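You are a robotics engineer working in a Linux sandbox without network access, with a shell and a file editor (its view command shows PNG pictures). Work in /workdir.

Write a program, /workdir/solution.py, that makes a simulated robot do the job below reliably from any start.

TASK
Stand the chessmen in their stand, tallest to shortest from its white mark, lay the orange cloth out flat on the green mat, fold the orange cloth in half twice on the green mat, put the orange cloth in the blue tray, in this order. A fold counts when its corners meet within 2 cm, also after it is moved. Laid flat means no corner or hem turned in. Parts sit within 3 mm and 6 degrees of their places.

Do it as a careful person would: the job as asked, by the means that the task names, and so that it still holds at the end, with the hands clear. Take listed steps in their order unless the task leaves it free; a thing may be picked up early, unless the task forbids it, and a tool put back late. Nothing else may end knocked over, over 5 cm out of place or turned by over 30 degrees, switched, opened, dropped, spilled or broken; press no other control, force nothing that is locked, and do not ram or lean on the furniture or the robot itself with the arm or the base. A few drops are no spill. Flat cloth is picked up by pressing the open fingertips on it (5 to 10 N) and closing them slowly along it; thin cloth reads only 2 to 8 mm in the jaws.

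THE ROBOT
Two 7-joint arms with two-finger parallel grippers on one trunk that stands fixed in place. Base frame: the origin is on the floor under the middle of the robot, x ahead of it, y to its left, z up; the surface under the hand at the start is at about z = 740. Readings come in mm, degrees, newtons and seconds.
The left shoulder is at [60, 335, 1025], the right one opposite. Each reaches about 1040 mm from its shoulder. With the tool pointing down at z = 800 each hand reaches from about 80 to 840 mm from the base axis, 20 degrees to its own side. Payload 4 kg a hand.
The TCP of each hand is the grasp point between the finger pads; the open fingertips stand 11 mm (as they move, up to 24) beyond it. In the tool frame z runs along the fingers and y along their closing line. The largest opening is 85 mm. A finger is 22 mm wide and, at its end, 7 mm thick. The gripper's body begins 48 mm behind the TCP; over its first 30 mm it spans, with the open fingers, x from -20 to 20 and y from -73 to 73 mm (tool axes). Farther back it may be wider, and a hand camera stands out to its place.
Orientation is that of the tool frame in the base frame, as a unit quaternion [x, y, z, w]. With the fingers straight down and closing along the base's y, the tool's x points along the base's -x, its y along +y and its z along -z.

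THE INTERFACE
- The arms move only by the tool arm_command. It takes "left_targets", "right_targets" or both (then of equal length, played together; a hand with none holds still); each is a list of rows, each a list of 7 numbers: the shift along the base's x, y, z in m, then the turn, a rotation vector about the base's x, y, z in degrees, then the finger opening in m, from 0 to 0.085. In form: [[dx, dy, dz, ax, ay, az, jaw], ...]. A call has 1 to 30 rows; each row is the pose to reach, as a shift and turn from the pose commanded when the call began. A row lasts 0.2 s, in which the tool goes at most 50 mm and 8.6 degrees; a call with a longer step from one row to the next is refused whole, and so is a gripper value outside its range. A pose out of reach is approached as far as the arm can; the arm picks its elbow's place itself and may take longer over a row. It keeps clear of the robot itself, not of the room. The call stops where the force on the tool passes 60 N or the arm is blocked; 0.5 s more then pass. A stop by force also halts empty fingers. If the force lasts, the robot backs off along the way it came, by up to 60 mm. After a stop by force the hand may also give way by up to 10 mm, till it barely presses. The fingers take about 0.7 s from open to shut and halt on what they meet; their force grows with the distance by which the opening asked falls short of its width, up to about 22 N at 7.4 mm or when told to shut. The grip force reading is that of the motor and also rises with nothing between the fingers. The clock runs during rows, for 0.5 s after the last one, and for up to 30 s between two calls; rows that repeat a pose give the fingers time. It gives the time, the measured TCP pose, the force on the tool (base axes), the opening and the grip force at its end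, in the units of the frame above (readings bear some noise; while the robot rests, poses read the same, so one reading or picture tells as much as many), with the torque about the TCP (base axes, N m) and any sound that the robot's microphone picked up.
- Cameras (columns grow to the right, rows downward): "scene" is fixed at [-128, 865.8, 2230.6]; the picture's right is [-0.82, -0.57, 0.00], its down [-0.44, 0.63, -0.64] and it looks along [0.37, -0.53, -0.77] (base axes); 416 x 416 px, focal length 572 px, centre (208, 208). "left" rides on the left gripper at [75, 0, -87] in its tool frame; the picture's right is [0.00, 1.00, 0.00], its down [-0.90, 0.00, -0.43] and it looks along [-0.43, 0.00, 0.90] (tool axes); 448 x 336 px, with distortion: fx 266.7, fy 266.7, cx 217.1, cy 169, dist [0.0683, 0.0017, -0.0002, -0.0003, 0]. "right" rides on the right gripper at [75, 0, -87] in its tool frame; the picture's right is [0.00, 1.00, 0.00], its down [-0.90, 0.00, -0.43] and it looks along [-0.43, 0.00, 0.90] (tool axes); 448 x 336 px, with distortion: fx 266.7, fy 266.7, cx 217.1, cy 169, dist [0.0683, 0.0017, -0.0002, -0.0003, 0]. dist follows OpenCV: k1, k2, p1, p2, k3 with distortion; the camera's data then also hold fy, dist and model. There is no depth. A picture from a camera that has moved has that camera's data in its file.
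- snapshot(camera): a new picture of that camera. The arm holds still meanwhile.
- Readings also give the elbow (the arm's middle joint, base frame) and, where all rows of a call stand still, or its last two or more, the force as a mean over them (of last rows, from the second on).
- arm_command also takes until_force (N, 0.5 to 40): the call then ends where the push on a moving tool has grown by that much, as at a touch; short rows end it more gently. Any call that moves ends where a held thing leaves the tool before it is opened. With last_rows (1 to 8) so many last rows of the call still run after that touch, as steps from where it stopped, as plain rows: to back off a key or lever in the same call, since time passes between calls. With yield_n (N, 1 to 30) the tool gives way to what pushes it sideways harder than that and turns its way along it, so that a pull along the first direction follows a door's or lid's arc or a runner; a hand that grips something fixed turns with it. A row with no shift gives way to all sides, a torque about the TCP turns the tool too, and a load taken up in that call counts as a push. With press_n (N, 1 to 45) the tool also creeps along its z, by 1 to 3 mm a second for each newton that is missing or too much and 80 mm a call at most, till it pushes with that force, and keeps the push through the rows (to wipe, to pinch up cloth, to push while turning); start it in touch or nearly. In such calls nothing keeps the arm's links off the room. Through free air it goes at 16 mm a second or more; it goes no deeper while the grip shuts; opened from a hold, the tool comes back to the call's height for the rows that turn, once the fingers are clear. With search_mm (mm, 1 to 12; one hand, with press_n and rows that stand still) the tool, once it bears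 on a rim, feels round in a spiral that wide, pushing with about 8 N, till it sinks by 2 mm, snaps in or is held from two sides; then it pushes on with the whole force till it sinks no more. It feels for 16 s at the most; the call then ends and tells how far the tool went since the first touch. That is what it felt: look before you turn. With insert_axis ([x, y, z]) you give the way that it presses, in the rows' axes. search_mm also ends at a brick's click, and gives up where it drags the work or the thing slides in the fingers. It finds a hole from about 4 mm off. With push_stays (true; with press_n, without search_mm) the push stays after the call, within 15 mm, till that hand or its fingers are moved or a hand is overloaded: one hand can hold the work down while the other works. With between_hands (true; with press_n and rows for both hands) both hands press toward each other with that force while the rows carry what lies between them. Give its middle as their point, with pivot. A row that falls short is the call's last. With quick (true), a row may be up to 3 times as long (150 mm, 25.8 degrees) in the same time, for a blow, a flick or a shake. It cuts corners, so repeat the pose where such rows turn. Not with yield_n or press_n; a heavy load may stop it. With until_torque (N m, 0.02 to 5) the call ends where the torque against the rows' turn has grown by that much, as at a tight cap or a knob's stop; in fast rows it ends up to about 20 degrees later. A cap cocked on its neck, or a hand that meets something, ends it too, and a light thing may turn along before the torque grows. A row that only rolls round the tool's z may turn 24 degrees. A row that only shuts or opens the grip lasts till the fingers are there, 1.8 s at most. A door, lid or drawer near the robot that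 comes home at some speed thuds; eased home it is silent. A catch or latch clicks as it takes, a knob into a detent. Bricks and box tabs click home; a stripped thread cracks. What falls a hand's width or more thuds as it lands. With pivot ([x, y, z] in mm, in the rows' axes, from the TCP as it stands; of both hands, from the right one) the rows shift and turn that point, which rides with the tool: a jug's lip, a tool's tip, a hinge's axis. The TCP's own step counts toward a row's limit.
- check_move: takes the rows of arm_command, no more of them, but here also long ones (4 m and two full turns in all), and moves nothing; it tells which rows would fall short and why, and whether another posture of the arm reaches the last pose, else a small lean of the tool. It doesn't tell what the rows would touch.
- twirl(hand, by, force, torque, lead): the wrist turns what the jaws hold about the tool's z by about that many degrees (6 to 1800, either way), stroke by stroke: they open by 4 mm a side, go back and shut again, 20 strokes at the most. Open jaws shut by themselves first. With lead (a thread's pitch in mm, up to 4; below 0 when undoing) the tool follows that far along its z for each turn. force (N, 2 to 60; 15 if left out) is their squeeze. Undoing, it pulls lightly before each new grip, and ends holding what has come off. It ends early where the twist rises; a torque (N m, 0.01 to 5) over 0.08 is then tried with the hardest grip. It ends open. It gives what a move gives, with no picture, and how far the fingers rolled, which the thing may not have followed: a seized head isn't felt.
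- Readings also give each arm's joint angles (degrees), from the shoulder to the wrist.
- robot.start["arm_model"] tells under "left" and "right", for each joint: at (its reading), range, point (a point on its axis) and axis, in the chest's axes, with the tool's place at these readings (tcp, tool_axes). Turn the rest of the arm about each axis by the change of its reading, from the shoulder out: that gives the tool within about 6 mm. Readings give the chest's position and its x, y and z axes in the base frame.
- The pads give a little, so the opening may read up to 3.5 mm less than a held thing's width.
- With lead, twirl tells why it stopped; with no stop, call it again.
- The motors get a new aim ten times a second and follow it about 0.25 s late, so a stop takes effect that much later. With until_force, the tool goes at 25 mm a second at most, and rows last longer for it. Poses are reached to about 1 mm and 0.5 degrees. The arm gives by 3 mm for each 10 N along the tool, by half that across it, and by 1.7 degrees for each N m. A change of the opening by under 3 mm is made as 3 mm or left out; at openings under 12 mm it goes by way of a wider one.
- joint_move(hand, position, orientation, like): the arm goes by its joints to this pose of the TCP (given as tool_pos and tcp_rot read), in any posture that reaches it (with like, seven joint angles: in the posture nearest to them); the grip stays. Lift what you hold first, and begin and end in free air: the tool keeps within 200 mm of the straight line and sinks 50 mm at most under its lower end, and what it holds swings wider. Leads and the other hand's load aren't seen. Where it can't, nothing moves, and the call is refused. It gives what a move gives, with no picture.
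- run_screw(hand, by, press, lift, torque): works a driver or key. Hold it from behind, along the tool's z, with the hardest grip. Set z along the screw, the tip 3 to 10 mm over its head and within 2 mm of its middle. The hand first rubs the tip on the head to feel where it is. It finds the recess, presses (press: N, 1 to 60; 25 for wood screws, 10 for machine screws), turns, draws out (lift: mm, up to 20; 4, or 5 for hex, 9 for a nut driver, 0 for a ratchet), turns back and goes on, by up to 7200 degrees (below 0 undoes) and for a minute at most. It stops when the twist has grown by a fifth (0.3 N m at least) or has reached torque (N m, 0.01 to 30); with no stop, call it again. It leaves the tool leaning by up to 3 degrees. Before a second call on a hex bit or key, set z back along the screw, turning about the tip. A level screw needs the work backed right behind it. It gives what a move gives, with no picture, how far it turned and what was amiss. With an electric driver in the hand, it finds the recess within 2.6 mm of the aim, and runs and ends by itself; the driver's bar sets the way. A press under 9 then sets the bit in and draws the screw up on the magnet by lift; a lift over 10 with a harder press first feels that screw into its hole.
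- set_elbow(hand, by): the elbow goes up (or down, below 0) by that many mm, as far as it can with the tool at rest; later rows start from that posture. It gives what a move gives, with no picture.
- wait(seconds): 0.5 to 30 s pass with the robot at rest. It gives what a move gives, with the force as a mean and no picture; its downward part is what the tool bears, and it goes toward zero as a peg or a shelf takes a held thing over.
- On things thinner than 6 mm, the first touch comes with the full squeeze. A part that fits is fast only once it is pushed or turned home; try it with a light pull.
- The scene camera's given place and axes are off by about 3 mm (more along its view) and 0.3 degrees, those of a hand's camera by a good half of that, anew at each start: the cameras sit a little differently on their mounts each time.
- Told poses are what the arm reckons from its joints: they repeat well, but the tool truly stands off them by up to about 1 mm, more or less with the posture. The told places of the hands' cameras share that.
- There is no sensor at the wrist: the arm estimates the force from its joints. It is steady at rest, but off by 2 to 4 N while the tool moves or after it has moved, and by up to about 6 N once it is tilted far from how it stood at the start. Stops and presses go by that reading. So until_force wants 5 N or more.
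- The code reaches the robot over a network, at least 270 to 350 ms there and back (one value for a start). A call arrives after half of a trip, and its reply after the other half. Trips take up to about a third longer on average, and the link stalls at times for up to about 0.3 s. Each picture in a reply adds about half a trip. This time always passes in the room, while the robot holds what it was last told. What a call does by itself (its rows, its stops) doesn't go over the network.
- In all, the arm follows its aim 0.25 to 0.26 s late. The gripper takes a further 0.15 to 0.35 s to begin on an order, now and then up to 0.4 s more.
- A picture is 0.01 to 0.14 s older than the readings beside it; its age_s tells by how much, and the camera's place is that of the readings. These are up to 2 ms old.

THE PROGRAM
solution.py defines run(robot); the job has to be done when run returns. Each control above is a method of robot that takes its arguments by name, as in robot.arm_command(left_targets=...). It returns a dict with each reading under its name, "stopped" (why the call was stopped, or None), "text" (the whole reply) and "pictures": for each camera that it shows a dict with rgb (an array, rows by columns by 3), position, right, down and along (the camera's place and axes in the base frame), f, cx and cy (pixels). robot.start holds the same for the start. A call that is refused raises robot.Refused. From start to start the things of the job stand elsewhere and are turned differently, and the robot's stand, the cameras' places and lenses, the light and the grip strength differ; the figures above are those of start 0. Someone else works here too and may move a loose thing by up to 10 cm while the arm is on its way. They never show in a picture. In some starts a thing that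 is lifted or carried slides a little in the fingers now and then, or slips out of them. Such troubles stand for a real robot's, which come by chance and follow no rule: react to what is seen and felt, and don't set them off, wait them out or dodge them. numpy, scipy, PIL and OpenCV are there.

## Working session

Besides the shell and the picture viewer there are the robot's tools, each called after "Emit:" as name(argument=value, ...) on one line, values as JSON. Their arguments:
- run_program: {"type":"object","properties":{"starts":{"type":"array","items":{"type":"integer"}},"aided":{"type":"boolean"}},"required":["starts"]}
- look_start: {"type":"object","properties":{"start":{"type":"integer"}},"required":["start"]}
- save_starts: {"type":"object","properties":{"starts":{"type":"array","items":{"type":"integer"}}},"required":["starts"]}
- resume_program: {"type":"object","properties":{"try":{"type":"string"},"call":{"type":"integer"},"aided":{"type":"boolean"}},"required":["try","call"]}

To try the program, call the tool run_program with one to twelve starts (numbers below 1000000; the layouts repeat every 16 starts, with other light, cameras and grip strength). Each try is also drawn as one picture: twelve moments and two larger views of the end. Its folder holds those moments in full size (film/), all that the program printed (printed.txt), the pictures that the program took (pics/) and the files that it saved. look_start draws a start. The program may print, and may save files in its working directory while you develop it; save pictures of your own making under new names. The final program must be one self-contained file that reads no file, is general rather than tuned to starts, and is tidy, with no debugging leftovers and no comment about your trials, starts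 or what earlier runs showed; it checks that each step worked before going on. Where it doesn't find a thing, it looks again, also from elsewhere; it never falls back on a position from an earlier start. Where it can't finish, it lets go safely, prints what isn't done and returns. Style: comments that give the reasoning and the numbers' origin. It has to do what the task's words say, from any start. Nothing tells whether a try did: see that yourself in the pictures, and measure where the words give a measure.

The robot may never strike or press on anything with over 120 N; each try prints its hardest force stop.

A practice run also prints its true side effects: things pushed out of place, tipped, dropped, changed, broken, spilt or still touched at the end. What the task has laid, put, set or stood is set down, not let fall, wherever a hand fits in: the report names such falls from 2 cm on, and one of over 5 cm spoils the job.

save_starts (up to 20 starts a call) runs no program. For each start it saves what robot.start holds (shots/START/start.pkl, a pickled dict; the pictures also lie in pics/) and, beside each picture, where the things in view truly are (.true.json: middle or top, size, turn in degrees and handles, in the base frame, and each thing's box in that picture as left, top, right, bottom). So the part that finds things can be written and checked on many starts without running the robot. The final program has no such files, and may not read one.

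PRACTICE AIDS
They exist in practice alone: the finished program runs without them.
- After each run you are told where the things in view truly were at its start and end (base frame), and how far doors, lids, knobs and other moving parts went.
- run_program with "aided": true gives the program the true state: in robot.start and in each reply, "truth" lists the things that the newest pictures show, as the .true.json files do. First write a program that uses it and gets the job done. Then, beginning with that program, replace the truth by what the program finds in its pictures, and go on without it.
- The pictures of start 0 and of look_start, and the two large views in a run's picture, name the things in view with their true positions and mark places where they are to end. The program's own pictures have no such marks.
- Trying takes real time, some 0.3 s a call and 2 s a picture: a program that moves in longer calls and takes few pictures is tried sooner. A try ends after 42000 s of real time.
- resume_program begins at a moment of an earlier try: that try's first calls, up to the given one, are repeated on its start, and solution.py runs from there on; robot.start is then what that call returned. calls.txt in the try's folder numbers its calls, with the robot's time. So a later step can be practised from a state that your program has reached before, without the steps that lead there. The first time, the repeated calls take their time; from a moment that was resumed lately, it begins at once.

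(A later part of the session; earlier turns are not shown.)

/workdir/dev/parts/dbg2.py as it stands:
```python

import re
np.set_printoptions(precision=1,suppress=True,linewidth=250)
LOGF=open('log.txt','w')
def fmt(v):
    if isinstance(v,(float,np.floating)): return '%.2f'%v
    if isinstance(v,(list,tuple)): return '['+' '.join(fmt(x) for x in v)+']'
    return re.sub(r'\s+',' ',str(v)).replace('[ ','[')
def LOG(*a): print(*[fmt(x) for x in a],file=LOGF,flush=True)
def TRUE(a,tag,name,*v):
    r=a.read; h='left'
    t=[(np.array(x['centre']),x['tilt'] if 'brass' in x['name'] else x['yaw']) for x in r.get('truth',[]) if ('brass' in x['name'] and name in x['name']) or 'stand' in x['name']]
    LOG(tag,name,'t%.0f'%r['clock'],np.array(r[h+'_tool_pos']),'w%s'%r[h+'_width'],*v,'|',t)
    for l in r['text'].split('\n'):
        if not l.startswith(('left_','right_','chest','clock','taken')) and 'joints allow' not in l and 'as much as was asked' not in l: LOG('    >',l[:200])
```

```bash
cd /workdir && ls && ls dev dev/parts runs && wc -l dev/parts/* && cat dev/mk.sh && cat dev/parts/10_motion.py
```

```text
dev
pics
runs
shots
solution.py
start0
dev:
kin.py
last.sh
lib.py
m_left.png
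m_right.png
m_scene.png
mk.sh
mont.py
parts
t1.py
t2.py
t3.py
tile.py
truth.py
v.png
v2.png

dev/parts:
10_motion.py
20_camera.py
30_chess_sight.py
40_station.py
50_chess.py
base0.py
dbg.py
dbg2.py
exp1.py
run.py

runs:
002_start0
003_start0
004_start0
005_start0
006_start0
007_start0
008_start0
009_start0
010_start0
011_start0
012_start0
013_start0
014_start0
015_start0
016_start0
017_start0
018_start0
019_start0
020_start0
021_start0
022_start0
023_start0
024_start0
025_start0
026_start0
027_start16
027_start17
027_start18
027_start19
027_start20
027_start21
027_start22
027_start23
029_start24
029_start25
029_start26
029_start27
  203 dev/parts/10_motion.py
  172 dev/parts/20_camera.py
  173 dev/parts/30_chess_sight.py
   36 dev/parts/40_station.py
  152 dev/parts/50_chess.py
  166 dev/parts/base0.py
   16 dev/parts/dbg.py
   15 dev/parts/dbg2.py
    8 dev/parts/exp1.py
    6 dev/parts/run.py
  947 total
#!/bin/bash
cd /workdir/dev/parts; cat [0-9][0-9]_*.py dbg2.py ${1:-run.py} > /workdir/solution.py; python3 -c "import ast;ast.parse(open('/workdir/solution.py').read())"
import math

import cv2
import numpy as np
from scipy import ndimage, optimize
from scipy.spatial.transform import Rotation

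HANDS = ("left", "right")
SIDE = {"left": 1, "right": -1}             # sign of y on a hand's own side
OTHER = {"left": "right", "right": "left"}

# ---- The robot, from its description (mm, degrees, newtons)
SHOULDER = {"left": np.array([60.0, 335.0, 1025.0]), "right": np.array([60.0, -335.0, 1025.0])}
UPPER_ARM, FOREARM, WRIST_TO_TCP = 420.0, 315.0, 310.0      # lengths in the arm model
REACH = 726.0                               # shoulder to wrist, a little short of the straight arm
CAMERA_AT = np.array([75.0, 0.0, -87.0])    # a hand's camera in its tool frame
CAMERA_AXES = np.array([[0.0, 1.0, 0.0], [-0.903, 0.0, -0.43], [-0.43, 0.0, 0.903]]).T    # its right, down, along
DOWN = np.diag([-1.0, 1.0, -1.0])           # fingers down, camera toward the robot: yaw 0
OPEN = 85.0
TABLE = 740.0
WORK_AREA = ((200.0, -640.0), (960.0, 620.0))               # what the hands reach of the table


class GiveUp(Exception):
    """A step can't be finished; the text says what isn't done."""


def unit(v):
    v = np.asarray(v, float)
    return v / max(np.linalg.norm(v), 1e-9)


def norm(v):
    return float(np.linalg.norm(v))


def heading(v):
    return math.degrees(math.atan2(v[1], v[0]))


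def toward(degrees):
    return np.array([math.cos(math.radians(degrees)), math.sin(math.radians(degrees))])


def across(v):
    """v turned a quarter to the left."""
    return np.array([-v[1], v[0]])


def wrap(degrees, period=360.0):
    return (degrees + period / 2) % period - period / 2


def tip_length(jaw):
    """How far the fingertips stand beyond the TCP: they swing on an arc from 11 mm (open) to 24."""
    return 24.0 - 60.0 + math.sqrt(60.0 ** 2 - (jaw / 2 - 5.0) ** 2)


class Pose:
    """A hand's place, yaw (not wrapped), lean (the way the wrist leans, in degrees) and opening."""

    def __init__(self, p, yaw, lean=(0.0, 0.0), jaw=OPEN):
        self.p, self.yaw = np.array(p, float), float(yaw)
        self.lean, self.jaw = np.array(lean, float), float(jaw)

    def but(self, p=None, yaw=None, lean=None, jaw=None, by=(0.0, 0.0, 0.0)):
        return Pose((self.p if p is None else np.array(p, float)) + by, self.yaw if yaw is None else yaw,
                    self.lean if lean is None else lean, self.jaw if jaw is None else jaw)

    @property
    def axes(self):
        tip = Rotation.from_rotvec([-self.lean[1], self.lean[0], 0.0], degrees=True)
        return (tip * Rotation.from_euler("z", self.yaw, degrees=True)).as_matrix() @ DOWN

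    @property
    def wrist(self):
        return self.p - self.axes[:, 2] * WRIST_TO_TCP

    @property
    def tips(self):
        """The point between the fingertips, at the height of their lowest edge (a finger is 22 mm wide)."""
        axes = self.axes
        drop = 11.0 * abs(axes[2, 0]) + self.jaw / 2 * abs(axes[2, 1])
        return self.p + axes[:, 2] * tip_length(self.jaw) - [0.0, 0.0, drop]

    def with_tips(self, xy, z):
        return self.but(by=np.array([xy[0], xy[1], z]) - self.tips)


def yaw_range(hand, xy):
    """The last joint is at its end when the camera points back along the forearm: keep 12 degrees off that.
    The elbow stands outward, which turns the forearm inward by 10 degrees or more."""
    forearm = heading(np.asarray(xy[:2]) - SHOULDER[hand][:2]) - 10.0 * SIDE[hand]
    return (forearm + 12.0, forearm + 320.0) if hand == "left" else (forearm - 320.0, forearm - 12.0)


def yaw_for(hand, xy, camera_way):
    """The yaw within the last joint's range that puts the camera most nearly that way from the fingers."""
    low, high = yaw_range(hand, xy)
    middle = (low + high) / 2
    return float(np.clip(middle + wrap(heading(camera_way) - 180.0 - middle), low, high))


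def yaws_closing_along(hand, xy, line):
    """The one or two yaws within the last joint's range at which the fingers close along that line."""
    low, high = yaw_range(hand, xy)
    first = low + (heading(line) - 90.0 - low) % 180.0
    return [yaw for yaw in (first, first + 180.0) if yaw <= high]


def strain(hand, pose):
    """Above 0 where a pose is out of reach (mm), or bends the wrist too far back (5 to the degree)."""
    arm = pose.wrist - SHOULDER[hand]
    length = norm(arm)
    cosine = (length ** 2 + FOREARM ** 2 - UPPER_ARM ** 2) / (2 * length * FOREARM)
    # The forearm lies below the line to the wrist by up to that angle; by half of it with the elbow outward.
    rise = math.asin(arm[2] / length) - 0.5 * math.acos(np.clip(cosine, -1.0, 1.0))
    forearm = np.append(unit(arm[:2]) * math.cos(rise), math.sin(rise))
    bend = math.degrees(math.acos(np.clip(forearm @ pose.axes[:, 2], -1.0, 1.0)))
    return max(length - REACH, 5.0 * (bend - 110.0))


def in_reach(hand, pose, level_jaws=False, most=60):
    """The pose, leaned toward the shoulder as far as the reach needs; the fingertips keep their place.
    With level_jaws it leans only about the closing line, so that both fingers still touch a top."""
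    way = unit((SHOULDER[hand] - pose.p)[:2])
    if level_jaws:
        side = toward(pose.yaw)
        way = side if side @ way > 0 else -side
    tips, tried = pose.tips, []
    for angle in range(0, most + 1):
        leaned = pose.but(lean=pose.lean + way * angle).with_tips(tips[:2], tips[2])
        if strain(hand, leaned) <= 0:
            return leaned
        tried.append(leaned)
    return min(tried, key=lambda leaned: strain(hand, leaned))


class Arms:
    """Moves the hands along waypoints and keeps the newest readings."""

    def __init__(self, robot):
        self.robot = robot
        self.read = dict(robot.start)
        self.jaw = {hand: OPEN if self.width(hand) > 80 else self.width(hand) for hand in HANDS}

    def note(self, reply):
        self.read.update(reply)
        return reply["stopped"]

    def width(self, hand):
        return self.read[hand + "_width"]

    def force(self, hand):
        return np.array(self.read[hand + "_wrist_force"])

    def pose(self, hand):
        axes = Rotation.from_quat(self.read[hand + "_tcp_rot"]).as_matrix()
        up = -axes[:, 2]
        lean = unit(up[:2]) * math.degrees(math.acos(np.clip(up[2], -1.0, 1.0)))
        level = Pose((0, 0, 0), 0.0, lean).axes.T @ axes
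        yaw = -heading(level[:2, 0])
        # The last joint reads 180 where the camera points back along the forearm: that unwraps the yaw.
        forearm = heading(np.array(self.read[hand + "_tool_pos"]) - self.read[hand + "_elbow"])
        rough = forearm + SIDE[hand] * (180.0 - self.read[hand + "_joint angles"][6])
        return Pose(self.read[hand + "_tool_pos"], rough + wrap(yaw - rough), lean, self.jaw[hand])

    def follow(self, ways, step=45.0, rest=0, **options):
        """Plays {hand: [waypoints]} together, in rows of at most step mm and 8 degrees.
        Gives why it was stopped, or None."""
        poses = {hand: [self.pose(hand)] for hand in ways}
        for goals in zip(*ways.values()):
            pairs = [(poses[hand][-1], goal) for hand, goal in zip(ways, goals)]
            count = max(math.ceil(max(norm(b.p - a.p) / step, 1e-6,
                                      math.hypot(b.yaw - a.yaw, norm(b.lean - a.lean)) / 7.5)) for a, b in pairs)
            for hand, (a, b) in zip(ways, pairs):
                poses[hand] += [Pose(a.p + (b.p - a.p) * f, a.yaw + (b.yaw - a.yaw) * f,
                                     a.lean + (b.lean - a.lean) * f, b.jaw) for f in np.arange(1, count + 1) / count]
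        poses = {hand: way[1:] + way[-1:] * rest for hand, way in poses.items()}
        # 22 rows turn by less than half a turn, so that a row's rotation vector is never ambiguous.
        for first in range(0, len(next(iter(poses.values()))), 22):
            rows = {}
            for hand, way in poses.items():
                now = self.pose(hand)
                rows[hand + "_targets"] = [
                    [*((pose.p - now.p) / 1000), *Rotation.from_matrix(pose.axes @ now.axes.T).as_rotvec(degrees=True),
                     pose.jaw / 1000] for pose in way[first:first + 22]]
                self.jaw[hand] = way[first:first + 22][-1].jaw
            stopped = self.note(self.robot.arm_command(**rows, **options))
            if stopped:
                return stopped
        return None

    def move(self, hand, *way, **options):
        return self.follow({hand: list(way)}, **options)

    def shift(self, steps, **options):
        """Plain rows {hand: [(dx, dy, dz, opening)]} in mm from the commanded pose, which keeps a push up."""
        rows = {hand + "_targets": [[x / 1000, y / 1000, z / 1000, 0.0, 0.0, 0.0, jaw / 1000] for x, y, z, jaw in way]
                for hand, way in steps.items()}
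        for hand, way in steps.items():
            self.jaw[hand] = way[-1][3]
        return self.note(self.robot.arm_command(**rows, **options))
```

```bash
cd /workdir && cat dev/parts/20_camera.py dev/parts/30_chess_sight.py
```

```text
# ---- Pictures

class Picture:
    """A hand camera's picture, white balanced, with the geometry that links its pixels to the base frame."""

    def __init__(self, shot, jaw, gains=(1.0, 1.0, 1.0)):
        self.rgb = np.asarray(shot["rgb"], np.float32) * np.float32(gains)
        self.position = np.array(shot["position"], float)
        self.axes = np.array([shot["right"], shot["down"], shot["along"]], float).T
        self.focus = np.array([shot["f"], shot.get("fy", shot["f"])], float)
        self.centre = np.array([shot["cx"], shot["cy"]], float)
        self.dist = np.array(shot.get("dist", np.zeros(5)), float)
        self.free = self.past_fingers(jaw)
        self.soft = cv2.GaussianBlur(self.rgb, (0, 0), 0.7)        # takes the grain out of colour ratios
        glare = ramp((self.soft / np.float32(gains))[..., :2].min(axis=-1), 228, 245)
        self.brass = np.maximum(brass(self.soft), glare)            # only brass mirrors the lamp so brightly

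    def past_fingers(self, jaw):
        """1 where the gripper doesn't hide the view. The outline is the finger's, its links' and the body's."""
        free = np.ones(self.rgb.shape[:2], np.uint8)
        tip, half = tip_length(jaw), jaw / 2
        for side in (-1, 1):
            finger = [(13, half - 2, tip + 3), (13, half + 11, tip + 3), (13, half - 2, tip - 40),
                      (15, half + 24, tip - 36)]
            links = [(15, half - 2, tip - 34), (21, half + 28, tip - 28), (21, 12, -55), (21, 75, -46), (21, 75, -55)]
            for part in (finger, links):
                points = np.array([(sign * x, side * y, z) for x, y, z in part for sign in (-1, 1)])
                outline = self.project((points - CAMERA_AT) @ CAMERA_AXES)
                cv2.fillConvexPoly(free, cv2.convexHull(np.round(outline).astype(np.int32)), 0)
        free[[0, -1], :], free[:, [0, -1]] = 0, 0
        return free.astype(np.float32)

    def project(self, local):
        depth = np.maximum(local[..., 2], 1e-3)
        x, y = np.clip(local[..., 0] / depth, -2.0, 2.0), np.clip(local[..., 1] / depth, -2.0, 2.0)
        k1, k2, p1, p2, k3 = self.dist
        r2 = np.minimum(x * x + y * y, 1.5)         # the lens model holds only as far as the picture goes
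        radial = 1.0 + r2 * (k1 + r2 * (k2 + r2 * k3))
        bent = np.stack([x * radial + 2 * p1 * x * y + p2 * (r2 + 2 * x * x),
                         y * radial + 2 * p2 * x * y + p1 * (r2 + 2 * y * y)], axis=-1)
        return np.where(local[..., 2:] > 1.0, bent * self.focus + self.centre, -1e4)

    def pixels(self, points):
        """Columns and rows of points (..., 3); far off the picture for those behind the camera."""
        return self.project((np.asarray(points, float) - self.position) @ self.axes)

    def rays(self, pixels):
        lens = np.array([[self.focus[0], 0, self.centre[0]], [0, self.focus[1], self.centre[1]], [0, 0, 1]])
        flat = cv2.undistortPoints(np.asarray(pixels, float).reshape(-1, 1, 2), lens, self.dist).reshape(-1, 2)
        return (np.column_stack([flat, np.ones(len(flat))]) @ self.axes.T).reshape(np.shape(pixels)[:-1] + (3,))

    def sample(self, points, *images):
        """Images of this picture's size, read at points (rows, columns, 3); 0 off the picture."""
        at = self.pixels(points).astype(np.float32)
        return [cv2.remap(np.asarray(image, np.float32), at, None, cv2.INTER_LINEAR) for image in images]


def white_balance(shots):
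    """Gains that turn the bare table, the commonest near-grey in wide views, to a grey of 130."""
    colours = np.concatenate([cv2.blur(np.asarray(shot["rgb"], np.float32), (5, 5))[:190:3, ::3].reshape(-1, 3)
                              for shot in shots]) + 1.0
    # The gripper and the floor are dark, and no colour cast is as green as the mat.
    colours = colours[(colours.min(axis=1) > 45) & (colours[:, 1] < 1.14 * colours[:, [0, 2]].max(axis=1))]
    tint = np.log(colours[:, [0, 2]] / colours[:, [1]])
    counts, reds, blues = np.histogram2d(*tint.T, bins=40, range=[[-0.4, 0.4]] * 2)
    red, blue = np.unravel_index(np.argmax(ndimage.gaussian_filter(counts, 1.0)), counts.shape)
    grey = np.abs(tint - [reds[red] + 0.01, blues[blue] + 0.01]).max(axis=1) < 0.05
    return 130.0 / np.median(colours[grey], axis=0)


def ramp(value, low, high):
    return np.clip((value - low) / (high - low), 0.0, 1.0)


# How much a white balanced colour is that of a thing, from 0 to 1. Each ramp lies midway between the thing's
# own ratio and its neighbours'; the 12 added below keeps the grain of dark places out.

def brass(rgb):
    r, g, b = np.moveaxis(rgb, -1, 0)
    return ramp((np.minimum(r, g) - b) / (np.maximum(r, g) + 12), 0.13, 0.33)


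def walnut(rgb):
    r, g, b = np.moveaxis(rgb, -1, 0)
    return ramp((r - g) / (r + 12), 0.04, 0.14) * (1 - ramp(r, 125, 160)) * (1 - ramp((g - b) / (r + 12), 0.22, 0.32))


def green(rgb):
    r, g, b = np.moveaxis(rgb, -1, 0)
    return ramp((g - np.maximum(r, b)) / (g + 12), 0.08, 0.2) * (1 - ramp(r, 90, 110))


def blue(rgb):
    r, g, b = np.moveaxis(rgb, -1, 0)
    return ramp((b - np.maximum(r, g)) / (b + 12), 0.12, 0.26)


def orange(rgb):
    r, g, b = np.moveaxis(rgb, -1, 0)
    return ramp((r - g) / (r + 12), 0.27, 0.4) * ramp((r - b) / (r + 12), 0.45, 0.6)


class Grid:
    """A map of the table seen from above; its rows go along x and its columns along y."""

    def __init__(self, low, high, step):
        self.low, self.step = np.array(low, float), float(step)
        self.xy = np.moveaxis(np.mgrid[low[0]:high[0]:step, low[1]:high[1]:step], 0, -1).astype(float)

    def at(self, z):
        return np.concatenate([self.xy, np.full(self.xy.shape[:2] + (1,), float(z))], axis=-1)

    def place(self, cells):
        return self.low + np.asarray(cells, float) * self.step

    def mean(self, pictures, colour, z):
        """That colour's share at the height z, over the pictures that see each place."""
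        total, seen = 0.0, 1e-3
        for picture in pictures:
            share, free = picture.sample(self.at(z), colour(picture.soft), picture.free)
            total, seen = total + share * free, seen + free
        return np.float32(total / seen)


def climb(score, start, steps, halvings=3):
    """The values near start with the best score, and that score: steps along each, halved when none helps."""
    best, steps = np.array(start, float), np.array(steps, float)
    top = score(best)
    for _ in range(halvings + 1):
        for _ in range(12):
            tried = [best + sign * step for step in np.diag(steps) for sign in (-1, 1)]
            scores = [score(values) for values in tried]
            if max(scores) <= top:
                break
            best, top = tried[int(np.argmax(scores))], max(scores)
        steps /= 2
    return best, top


class Frame:
    """A middle and a turn on the table."""

    def __init__(self, middle, turn):
        self.middle, self.turn = np.array(middle, float), float(turn)

    def out(self, local):
        """From the frame's axes to the base frame; a height stays as it is."""
        local, u = np.asarray(local, float), toward(self.turn)
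        xy = self.middle + local[..., :1] * u + local[..., 1:2] * across(u)
        return np.concatenate([xy, local[..., 2:]], axis=-1)

    def within(self, xy):
        u = toward(self.turn)
        return (np.asarray(xy, float)[..., :2] - self.middle) @ np.array([u, across(u)]).T


def find_rectangle(share, grid, size, turns):
    """Where a map best shows a rectangle of that size with nothing alike around it, and how well (up to 1)."""
    half = math.ceil((norm(size) / 2 + 30) / grid.step)
    offsets = np.moveaxis(np.mgrid[-half:half + 1, -half:half + 1], 0, -1) * grid.step
    best = (None, -1.0)
    for turn in turns:
        beyond = (np.abs(Frame((0, 0), turn).within(offsets)) - np.array(size) / 2).max(axis=-1)
        inner, outer = 1 - ramp(beyond, -4, 1), ramp(beyond, -1, 4) * (beyond < 16)
        match = cv2.filter2D(share, -1, np.float32(inner / inner.sum() - outer / outer.sum()),
                             borderType=cv2.BORDER_CONSTANT)
        cell = np.unravel_index(np.argmax(match), match.shape)
        if match[cell] > best[1]:
            best = (Frame(grid.place(cell), turn), float(match[cell]))
    return best


# ---- The chessmen and their stand (mm, measured on the set)

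STAND_SIZE, STAND_HEIGHT = (260.0, 52.0), 20.0
HOLES, HOLE_RADIUS, HOLE_DEPTH = (np.arange(6) - 2.5) * 42.0, 10.3, 8.0
MARK_AT = (121.0, 18.0)                     # the white mark lies in a corner of the top
FOOT = [(0, 9.2), (8.5, 9.6), (11, 7.6), (13, 8.1), (18, 5.6)]
PROFILES = {                                # (height, radius) from the sole up, as the outline shows in a picture
    "king": FOOT + [(47, 4.1), (48.5, 8.1), (51, 5.1), (65, 8.5), (68, 2.6), (71, 1.6), (76, 2.1), (80, 1.3)],
    "queen": FOOT + [(43, 4.6), (44, 8.3), (47, 5.6), (62, 9.2), (62.5, 1.6), (65.5, 3.1), (69, 0.6)],
    "bishop": FOOT + [(35, 3.8), (36, 8.4), (39, 3.6), (45, 6.6), (50, 5.3), (57, 1.6), (60, 0.6)],
    "rook": FOOT + [(33, 5.1), (38, 8.8), (50, 8.4)],
    "pawn": FOOT + [(24, 3.6), (26, 8.4), (29.5, 2.6), (32, 5.5), (35, 6.3), (38, 5.0), (42, 1.1)],
}
GRIP_AT = {"king": 42, "queen": 38, "bishop": 28, "rook": 28, "pawn": 22}      # fingertips just under the collar
ROW = ("king", "queen", "bishop", "rook", "pawn", "pawn")       # tallest to shortest
UP = np.array([0.0, 0.0, 1.0])


def height(kind):
    return PROFILES[kind][-1][0]


def stand_match(stand, pictures):
    """How sharply the pictures show the stand's outline and the rims of its holes, if it lies so."""
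    top, total, count = TABLE + STAND_HEIGHT, 0.0, 0.0
    turns = np.array([toward(angle) for angle in range(0, 360, 20)])
    rims = (np.column_stack([HOLES, 0 * HOLES])[:, None] + turns * HOLE_RADIUS).reshape(-1, 2)
    rim_ways = np.tile(turns, (len(HOLES), 1))
    for picture in pictures:
        camera, edges, edge_ways = stand.within(picture.position), [], []
        for way, half, half_along in [((s, 0), STAND_SIZE[0] / 2, STAND_SIZE[1] / 2) for s in (-1, 1)] + \
                                     [((0, s), STAND_SIZE[1] / 2, STAND_SIZE[0] / 2) for s in (-1, 1)]:
            # A side that faces the camera shows its wall, so the outline is that wall's foot.
            z = TABLE if camera @ way > half else top
            for t in np.arange(4 - half_along, half_along - 3, 4.0):
                edges.append((*(np.array(way) * half + across(way) * t), z))
                edge_ways.append(way)
        # Wood is redder than the holes' felt even in a sheen, and has less blue than the table.
        for points, ways, weights in ((np.column_stack([rims, np.full(len(rims), top)]), rim_ways, (1.0, 0.0, -0.55)),
                                      (np.array(edges), np.array(edge_ways), (0.0, 0.3, 0.7))):
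            step = np.column_stack([ways, np.zeros(len(ways))]) * 1.2
            rgb, free = picture.sample(stand.out(np.array([points - step, points + step])), picture.soft, picture.free)
            level = np.log(np.maximum(rgb @ weights, 0.0) + 10.0)
            seen = free.min(axis=0) * (1 - brass(rgb).max(axis=0))
            total, count = total + (np.clip(level[1] - level[0], -0.2, 0.6) * seen).sum(), count + seen.sum()
    return total / (count + 20.0)


def fit_stand(stand, pictures):
    """The stand's frame near a guess, and how sharply it shows."""
    found, match = climb(lambda v: stand_match(Frame(v[:2], v[2]), pictures),
                         (*stand.middle, stand.turn), (1.6, 1.6, 0.8))
    return Frame(found[:2], found[2]), match


def find_stand(pictures):
    """The stand's frame with its first axis running away from the white mark, or None."""
    grid = Grid(*WORK_AREA, 3.0)
    rough, match = find_rectangle(grid.mean(pictures, walnut, TABLE + STAND_HEIGHT), grid, STAND_SIZE,
                                  np.arange(0.0, 180.0, 3.0))
    if match < 0.4:
        return None
    stand, match = fit_stand(rough, pictures)
    corners = np.array([[(end * MARK_AT[0] + t, side * MARK_AT[1], TABLE + STAND_HEIGHT) for t in (-3, 0, 3)]
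                        for end in (-1, 1) for side in (-1, 1)])
    light, seen = 0.0, 1e-3
    for picture in pictures:
        rgb, free = picture.sample(stand.out(corners), picture.soft, picture.free)
        light, seen = light + (rgb[..., 2] * free).sum(axis=1), seen + free.sum(axis=1)
    ends = (light / seen).reshape(2, 2).max(axis=1)
    if match < 0.1 or ends.max() < max(100.0, 1.4 * ends.min()):
        return None
    return Frame(stand.middle, stand.turn + 180.0 * np.argmax(ends))


class Man:
    """A chessman: its kind, the middle of its sole and the way from there to its top."""

    def __init__(self, kind, sole, axis=UP):
        self.kind, self.sole, self.axis = kind, np.array(sole, float), unit(axis)

    @property
    def xy(self):
        return self.sole[:2]

    @property
    def top(self):
        return self.sole + self.axis * height(self.kind)

    def outlines(self, picture):
        """The pixels of a ring at each height of its profile."""
        first = unit(np.cross(self.axis, (1.0, 0.3, 0.1)))
        ring = np.array([toward(angle) for angle in range(0, 360, 20)]) @ [first, np.cross(self.axis, first)]
        along, radius = np.array(PROFILES[self.kind]).T[:, :, None, None]
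        return picture.pixels(self.sole + along * self.axis + radius * ring)


class Evidence:
    """What one picture says about brass around a chessman: 1 for it, -1 against, 0 where the view is blocked."""
    ZOOM = 3

    def __init__(self, picture, man, others=()):
        self.picture = picture
        rings = Man("king", man.sole, man.axis).outlines(picture).reshape(-1, 2)
        size = np.array(picture.free.shape[::-1])
        self.low = np.clip(rings.min(axis=0) - 25, 0, size - 2).astype(int)
        high = np.clip(rings.max(axis=0) + 25, self.low + 2, size).astype(int)
        window = np.s_[self.low[1]:high[1], self.low[0]:high[0]]
        self.votes = cv2.resize((2 * picture.brass[window] - 1) * picture.free[window], None,
                                fx=self.ZOOM, fy=self.ZOOM)
        for other in others:
            self.votes[cv2.dilate(self.shape(other), np.ones((9, 9), np.uint8)) > 0] = 0

    def shape(self, man):
        mask = np.zeros(self.votes.shape, np.uint8)
        rings = np.round(((man.outlines(self.picture) - self.low + 0.5) * self.ZOOM - 0.5) * 16).astype(np.int32)
        for lower, upper in zip(rings, rings[1:]):
            cv2.fillConvexPoly(mask, cv2.convexHull(np.concatenate([lower, upper])), 1, shift=4)
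        return mask

    def votes_for(self, man):
        """The sum of the votes within its outline, and their number, in pixels."""
        votes = self.votes[self.shape(man) > 0]
        return np.array([votes.sum(), np.count_nonzero(votes)]) / self.ZOOM ** 2


def fit_man(man, evidence):
    """The chessman shifted to where the pictures show it, the votes for it, and their share (up to 1)."""
    def shifted(xy):
        return Man(man.kind, (*xy, man.sole[2]), man.axis)

    xy, votes = climb(lambda xy: sum(e.votes_for(shifted(xy))[0] for e in evidence), man.xy, (2.0, 2.0))
    return shifted(xy), votes, votes / (sum(e.votes_for(shifted(xy))[1] for e in evidence) + 30.0)


def find_standing(pictures):
    """Places on the table where every view shows an upright of brass on a ground that isn't; the clearest first.
    The men printed on the leaflet don't pass, since views from two sides disagree about them."""
    grid = Grid(*WORK_AREA, 2.0)
    ring = np.float32(np.abs(np.hypot(*np.mgrid[-11:12, -11:12]) - 9.5) < 1.5)
    worst, total, views = np.ones(grid.xy.shape[:2]), 0.0, 0.0
    for picture in pictures:
        levels = np.array([picture.sample(grid.at(TABLE + z), picture.brass, picture.free) for z in (2, 8, 16, 26, 36)])
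        seen = levels[:, 1].min(axis=0) > 0.9
        upright = cv2.blur(levels[:, 0].mean(axis=0), (5, 5)) - cv2.filter2D(levels[0, 0], -1, ring / ring.sum())
        worst, total, views = np.where(seen, np.minimum(worst, upright), worst), total + upright * seen, views + seen
    score = np.where(views >= 2, (worst + total / np.maximum(views, 1)) / 2, 0.0)
    cells = np.argwhere((score > 0.4) & (score == ndimage.maximum_filter(score, 13)))
    return [grid.place(cell) for cell in sorted(cells, key=lambda cell: -score[tuple(cell)])]


def name_men(soles, pictures):
    """The set's chessmen in the row's order, each at the place whose outlines suit it best; None for one that isn't seen.
    Each picture gets its own small shift, so that the camera's mounting doesn't count against a kind."""
    fits = []
    for sole in soles:
        others = [Man("queen", other) for other in soles if other is not sole]
        evidence = [Evidence(picture, Man("king", sole), others) for picture in pictures]
        evidence = sorted(evidence, key=lambda e: -e.votes_for(Man("king", sole))[1])[:4]
        fit = {}
        for kind in PROFILES:
            men, votes, shares = zip(*[fit_man(Man(kind, sole), [e]) for e in evidence])
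            fit[kind] = (Man(kind, np.median([man.sole for man in men], axis=0)), sum(votes), max(shares))
        if max(share for _, _, share in fit.values()) > 0.6:
            fits.append(fit)
    row = [None] * len(ROW)
    votes = np.array([[fit[kind][1] for fit in fits] for kind in ROW]).reshape(len(ROW), -1)
    for slot, index in zip(*optimize.linear_sum_assignment(-votes)):
        row[slot] = fits[index][ROW[slot]][0]
    LOG("votes", votes.T[:, :5] - votes.max(axis=0)[:, None], [round(max(f[2] for f in fit.values()), 2) for fit in fits])
    return row
```

```bash
cd /workdir && cat dev/parts/40_station.py dev/parts/50_chess.py dev/parts/dbg2.py dev/parts/run.py; cat dev/lib.py
```

```text
# ---- The robot at its table

class LookAgain(Exception):
    """Things aren't as they were last seen."""


class Station(Arms):
    """The arms with their cameras."""
    POSTURE = [-30.0, 28.0, -55.0, 95.0, 25.0, 72.0, 115.0]        # elbow outward and up; both arms read alike

    def __init__(self, robot):
        super().__init__(robot)
        self.gains = {hand: white_balance([robot.start["pictures"][hand]]) for hand in HANDS}

    def look(self, hand):
        reply = self.robot.snapshot(camera=hand)
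        self.read["truth"] = reply.get("truth", [])  # DEBUG
        return Picture(reply["pictures"][hand], self.width(hand), self.gains[hand])

    def home(self, hand):
        return Pose((400.0, 330.0 * SIDE[hand], 1040.0), 40.0 * SIDE[hand], jaw=self.jaw[hand])

    def go_home(self, *hands):
        """Up and out of the way, in the posture that the yaw ranges count on."""
        for hand in hands:
            now, home = self.pose(hand), self.home(hand)
            if now.p[2] < 950:
                self.move(hand, in_reach(hand, now.but(p=(*now.p[:2], 960.0))))
            try:
                self.note(self.robot.joint_move(hand=hand, position=list(home.p), like=self.POSTURE,
                                                orientation=list(Rotation.from_matrix(home.axes).as_quat())))
            except self.robot.Refused as error:
                LOG("joint_move refused", error)
                self.move(hand, home)


# ---- Step 1: the chessmen

class Chess:
    """Stands the chessmen in their stand with the left hand, on whose side they are."""
    HAND = "left"
    JAW = 34.0                              # 7 mm of play on each side of a chessman
    CLEAR = TABLE + 108.0                   # over a king in the stand, by 16 mm

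    def __init__(self, station):
        self.at = station
        self.stand, self.row = None, [None] * len(ROW)

    def hole(self, slot):
        """Where the sole of that place's chessman belongs."""
        return self.stand.out((HOLES[slot], 0.0, TABLE + STAND_HEIGHT - HOLE_DEPTH))

    def seated(self, slot):
        man = self.row[slot]
        return man is not None and man.kind == ROW[slot] and norm(man.sole - self.hole(slot)) < 4.0

    def go(self, *way, **options):
        stopped = self.at.move(self.HAND, *way, **options)
        if stopped:
            raise LookAgain(stopped)

    def hover(self, xy, yaw, jaw=OPEN):
        self.go(Pose((0, 0, 0), yaw, jaw=jaw).with_tips(xy, self.CLEAR), rest=1)
        return self.at.look(self.HAND)

    def survey(self, turn):
        """Wide views from two sides; each further turn takes them from other places."""
        shift = np.array([*(toward(100.0 * turn) * min(turn, 2) * 35.0), 0.0])
        pictures = []
        for x, y, yaw in ((370, 300, 15), (580, 300, 15), (520, 150, 90), (520, 380, 90)):
            self.go(in_reach(self.HAND, Pose(np.array([x, y, 1060.0]) + shift, yaw)))
            pictures.append(self.at.look(self.HAND))
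        return pictures

    def take_stock(self, turn):
        pictures = self.survey(turn)
        self.stand = find_stand(pictures)
        if self.stand is None:
            raise LookAgain("the stand isn't in view")
        soles = [np.array([*xy, TABLE]) for xy in find_standing(pictures)
                 if norm(xy - self.stand.middle) < 420 and (np.abs(self.stand.within(xy)) > (133, 29)).any()][:8]
        for slot in range(len(ROW)):
            pawn = Man("pawn", self.hole(slot))
            if fit_man(pawn, [Evidence(picture, pawn) for picture in pictures])[2] > 0.2:
                soles.append(pawn.sole)
        LOG("soles", np.array(soles))
        pictures = []
        for sole in sorted(soles, key=lambda sole: sole[0]):
            # Heights show best at a slant, from a side on which no other chessman is in line.
            def in_line(yaw):
                offsets = [Frame(sole[:2], yaw).within(other) for other in soles if other is not sole]
                return sum(max(0.0, 30.0 - abs(side)) for ahead, side in offsets if abs(ahead) < 90) + abs(yaw - 70) / 20

            yaw = min(np.arange(max(yaw_range(self.HAND, sole)[0], 10.0), 131.0, 15.0), key=in_line)
            pictures.append(self.hover(sole[:2] - toward(yaw) * 60.0, yaw))
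        self.row = name_men(soles, pictures)
        LOG("row", [m and (m.kind, m.sole) for m in self.row])

    def grasp_yaw(self, man):
        """The yaw that keeps the fingers and their links farthest from the other chessmen.
        The camera stays on the robot's side or sideways, away from the leaflet behind the stand."""
        tips = man.sole[2] + GRIP_AT[man.kind]

        def room(yaw):
            gaps = [14.0]
            for other in self.row:
                if other is not None and other is not man and other.top[2] > tips - 3:
                    # The fingers reach 14 mm beyond the opening, the links 45 mm, from 30 mm up.
                    half = (np.interp(other.top[2] - tips, (25, 45), (11, 20)),
                            self.JAW / 2 + np.interp(other.top[2] - tips, (25, 60), (14, 45)))
                    beyond = np.abs(Frame(man.xy, yaw).within(other.xy)) - half
                    gaps.append(norm(np.maximum(beyond, 0.0)) + min(beyond.max(), 0.0) - 10.0)
            return min(gaps) - abs(yaw - wanted) / 100

        behind = man.xy[0] > self.stand.middle[0] + 25
        wanted = 0.0 if behind else 90.0
        low, high = yaw_range(self.HAND, man.xy)
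        return max([yaw for yaw in np.arange(low, high, 5.0) if not 100 + 60 * (not behind) < yaw < 260], key=room)

    def pick(self, man):
        yaw = self.grasp_yaw(man)
        others = [other for other in self.row if other is not None and other is not man]
        picture = self.hover(man.xy, yaw, self.JAW)
        found, _, share = fit_man(man, [Evidence(picture, man, others)])
        TRUE(self.at, "hover", man.kind, found.xy, share, yaw)
        if share < 0.6:
            raise LookAgain(f"the {man.kind} isn't where it was")
        grip = Pose((0, 0, 0), yaw, jaw=18.0).with_tips(found.xy, man.sole[2] + GRIP_AT[man.kind]).but(jaw=self.JAW)
        self.go(self.at.pose(self.HAND).but(p=(*found.xy, self.at.pose(self.HAND).p[2])), grip, step=25.0, rest=1)
        self.at.shift({self.HAND: [(0, 0, 0, 0.0)] * 3})
        TRUE(self.at, "closed", man.kind)
        if not 12.0 < self.at.width(self.HAND) < 23.0:
            raise LookAgain(f"the {man.kind} isn't in the fingers")
        return self.at.pose(self.HAND).p[2] - man.sole[2]

    def seat(self, slot):
        man = self.row[slot]
        depth = self.pick(man)
        held = self.at.pose(self.HAND)
        yaw = 90.0 + wrap(self.stand.turn - 90.0, 180.0)
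        self.go(held.but(p=(*held.p[:2], self.CLEAR + depth)))
        TRUE(self.at, "lifted", man.kind)
        self.go(held.but(p=(*self.hole(slot)[:2], self.CLEAR + depth), yaw=yaw), rest=1)
        picture = self.at.look(self.HAND)
        self.stand, match = fit_stand(self.stand, [picture])
        TRUE(self.at, "above", man.kind, self.stand.middle, self.stand.turn, match)
        if match < 0.1:
            self.stand = find_stand([picture])
            LOG("stand again", self.stand and (self.stand.middle, self.stand.turn))
            yaw = 90.0 + wrap(self.stand.turn - 90.0, 180.0)
            self.go(held.but(p=(*self.hole(slot)[:2], self.CLEAR + depth), yaw=yaw), rest=1)
        rim = TABLE + STAND_HEIGHT + depth
        self.go(held.but(p=(*self.hole(slot)[:2], rim + 25.0), yaw=yaw), rest=2)
        picture, now = self.at.look(self.HAND), self.at.pose(self.HAND)
        self.stand, match = fit_stand(self.stand, [picture])
        carried = Man(man.kind, now.p + now.axes[:, 2] * depth)
        others = [other for other in self.row if other is not None and other is not man]
        carried, _, share = fit_man(carried, [Evidence(picture, carried, others)])
        TRUE(self.at, "over", man.kind, self.stand.middle, self.stand.turn, match, carried.sole, share)
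        aim = now.p[:2] + self.hole(slot)[:2] - carried.xy
        self.go(now.but(p=(*aim, rim + 5.0)), step=10.0, rest=2)
        self.at.move(self.HAND, now.but(p=(*aim, rim - HOLE_DEPTH - 4.0)), step=2.0, until_force=6.0)
        TRUE(self.at, "down", man.kind, self.at.pose(self.HAND).p[2] - rim)
        if self.at.pose(self.HAND).p[2] > rim - HOLE_DEPTH + 3.0:
            self.at.shift({self.HAND: [(0, 0, 0, 0.0)] * 3}, press_n=8.0, search_mm=5.0)
            TRUE(self.at, "searched", man.kind, self.at.pose(self.HAND).p[2] - rim)
        self.at.shift({self.HAND: [(0, 0, 0, self.JAW)] * 2})
        now = self.at.pose(self.HAND)
        self.go(now.with_tips(now.p[:2], self.CLEAR))
        self.row[slot] = Man(man.kind, self.hole(slot))

    def run(self):
        for turn in range(8):
            try:
                self.take_stock(turn)
                if all(self.seated(slot) for slot in range(len(ROW))):
                    return
                for slot, man in enumerate(self.row):
                    if man is not None and not self.seated(slot):
                        self.seat(slot)
            except LookAgain as why:
                TRUE(self.at, "LOOK AGAIN %s" % why, "brass")
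                self.at.shift({self.HAND: [(0, 0, 0, self.JAW)] * 2})
                now = self.at.pose(self.HAND)
                self.at.move(self.HAND, now.but(by=(0, 0, max(0.0, 900.0 - now.p[2]))))
        raise GiveUp("the chessmen aren't all in their stand")

import re
np.set_printoptions(precision=1,suppress=True,linewidth=250)
LOGF=open('log.txt','w')
def fmt(v):
    if isinstance(v,(float,np.floating)): return '%.2f'%v
    if isinstance(v,(list,tuple)): return '['+' '.join(fmt(x) for x in v)+']'
    return re.sub(r'\s+',' ',str(v)).replace('[ ','[')
def LOG(*a): print(*[fmt(x) for x in a],file=LOGF,flush=True)
def TRUE(a,tag,name,*v):
    r=a.read; h='left'
    t=[(np.array(x['centre']),x['tilt'] if 'brass' in x['name'] else x['yaw']) for x in r.get('truth',[]) if ('brass' in x['name'] and name in x['name']) or 'stand' in x['name']]
    LOG(tag,name,'t%.0f'%r['clock'],np.array(r[h+'_tool_pos']),'w%s'%r[h+'_width'],*v,'|',t)
    for l in r['text'].split('\n'):
        if not l.startswith(('left_','right_','chest','clock','taken')) and 'joints allow' not in l and 'as much as was asked' not in l: LOG('    >',l[:200])
def run(robot):
    at=Station(robot)
    at.go_home('left','right')
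    LOG(at.read['left_joint angles'],at.read['right_joint angles'],at.read['clock'])
    try: Chess(at).run()
    except GiveUp as e: print(e)
import json,glob,sys,os,pickle,re
import numpy as np, cv2
def build(*names):
    src=''.join(open(f).read() for f in sorted(glob.glob('/workdir/dev/parts/[0-9][0-9]_*.py')) if not names or os.path.basename(f)[:2] in names)
    g={}; exec(compile(src,'parts','exec'),g); return g
def shot(f):
    f=f.rsplit('.',1)[0] if f.endswith(('.png','.json')) else f
    d=json.load(open(f+'.json')); d['rgb']=cv2.imread(f+'.png')[:,:,::-1].copy(); return d
def save(f,rgb): cv2.imwrite(f,np.clip(rgb,0,255).astype(np.uint8)[:,:,::-1] if rgb.ndim==3 else np.clip(rgb,0,255).astype(np.uint8))
def tile(ims,cols):
    ims=[np.dstack([i]*3) if i.ndim==2 else i for i in ims]
    H=max(i.shape[0] for i in ims); W=max(i.shape[1] for i in ims); rows=(len(ims)+cols-1)//cols
    o=np.zeros((rows*H,cols*W,3),np.float32)
    for k,i in enumerate(ims): o[k//cols*H:k//cols*H+i.shape[0],k%cols*W:k%cols*W+i.shape[1]]=i
    return o
np.set_printoptions(precision=1,suppress=True,linewidth=200)
def survey(run,G):
    out=pickle.load(open(glob.glob(f'/workdir/runs/{run}')[0]+'/survey.pkl','rb'))
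    gains={h:G['white_balance']([o[2] for o in out if o[0]==h][:4]) for h in('left','right')}
    pics=[(o[0],G['Picture'](o[2],o[1],gains[o[0]])) for o in out]
    T={}
    for o in out:
        for t in o[3]: T[(t['name'],tuple(t.get('centre',t.get('top'))))]=t
    return pics,list(T.values()),gains
def up(im): return np.ascontiguousarray(im[::-1,::-1])
```

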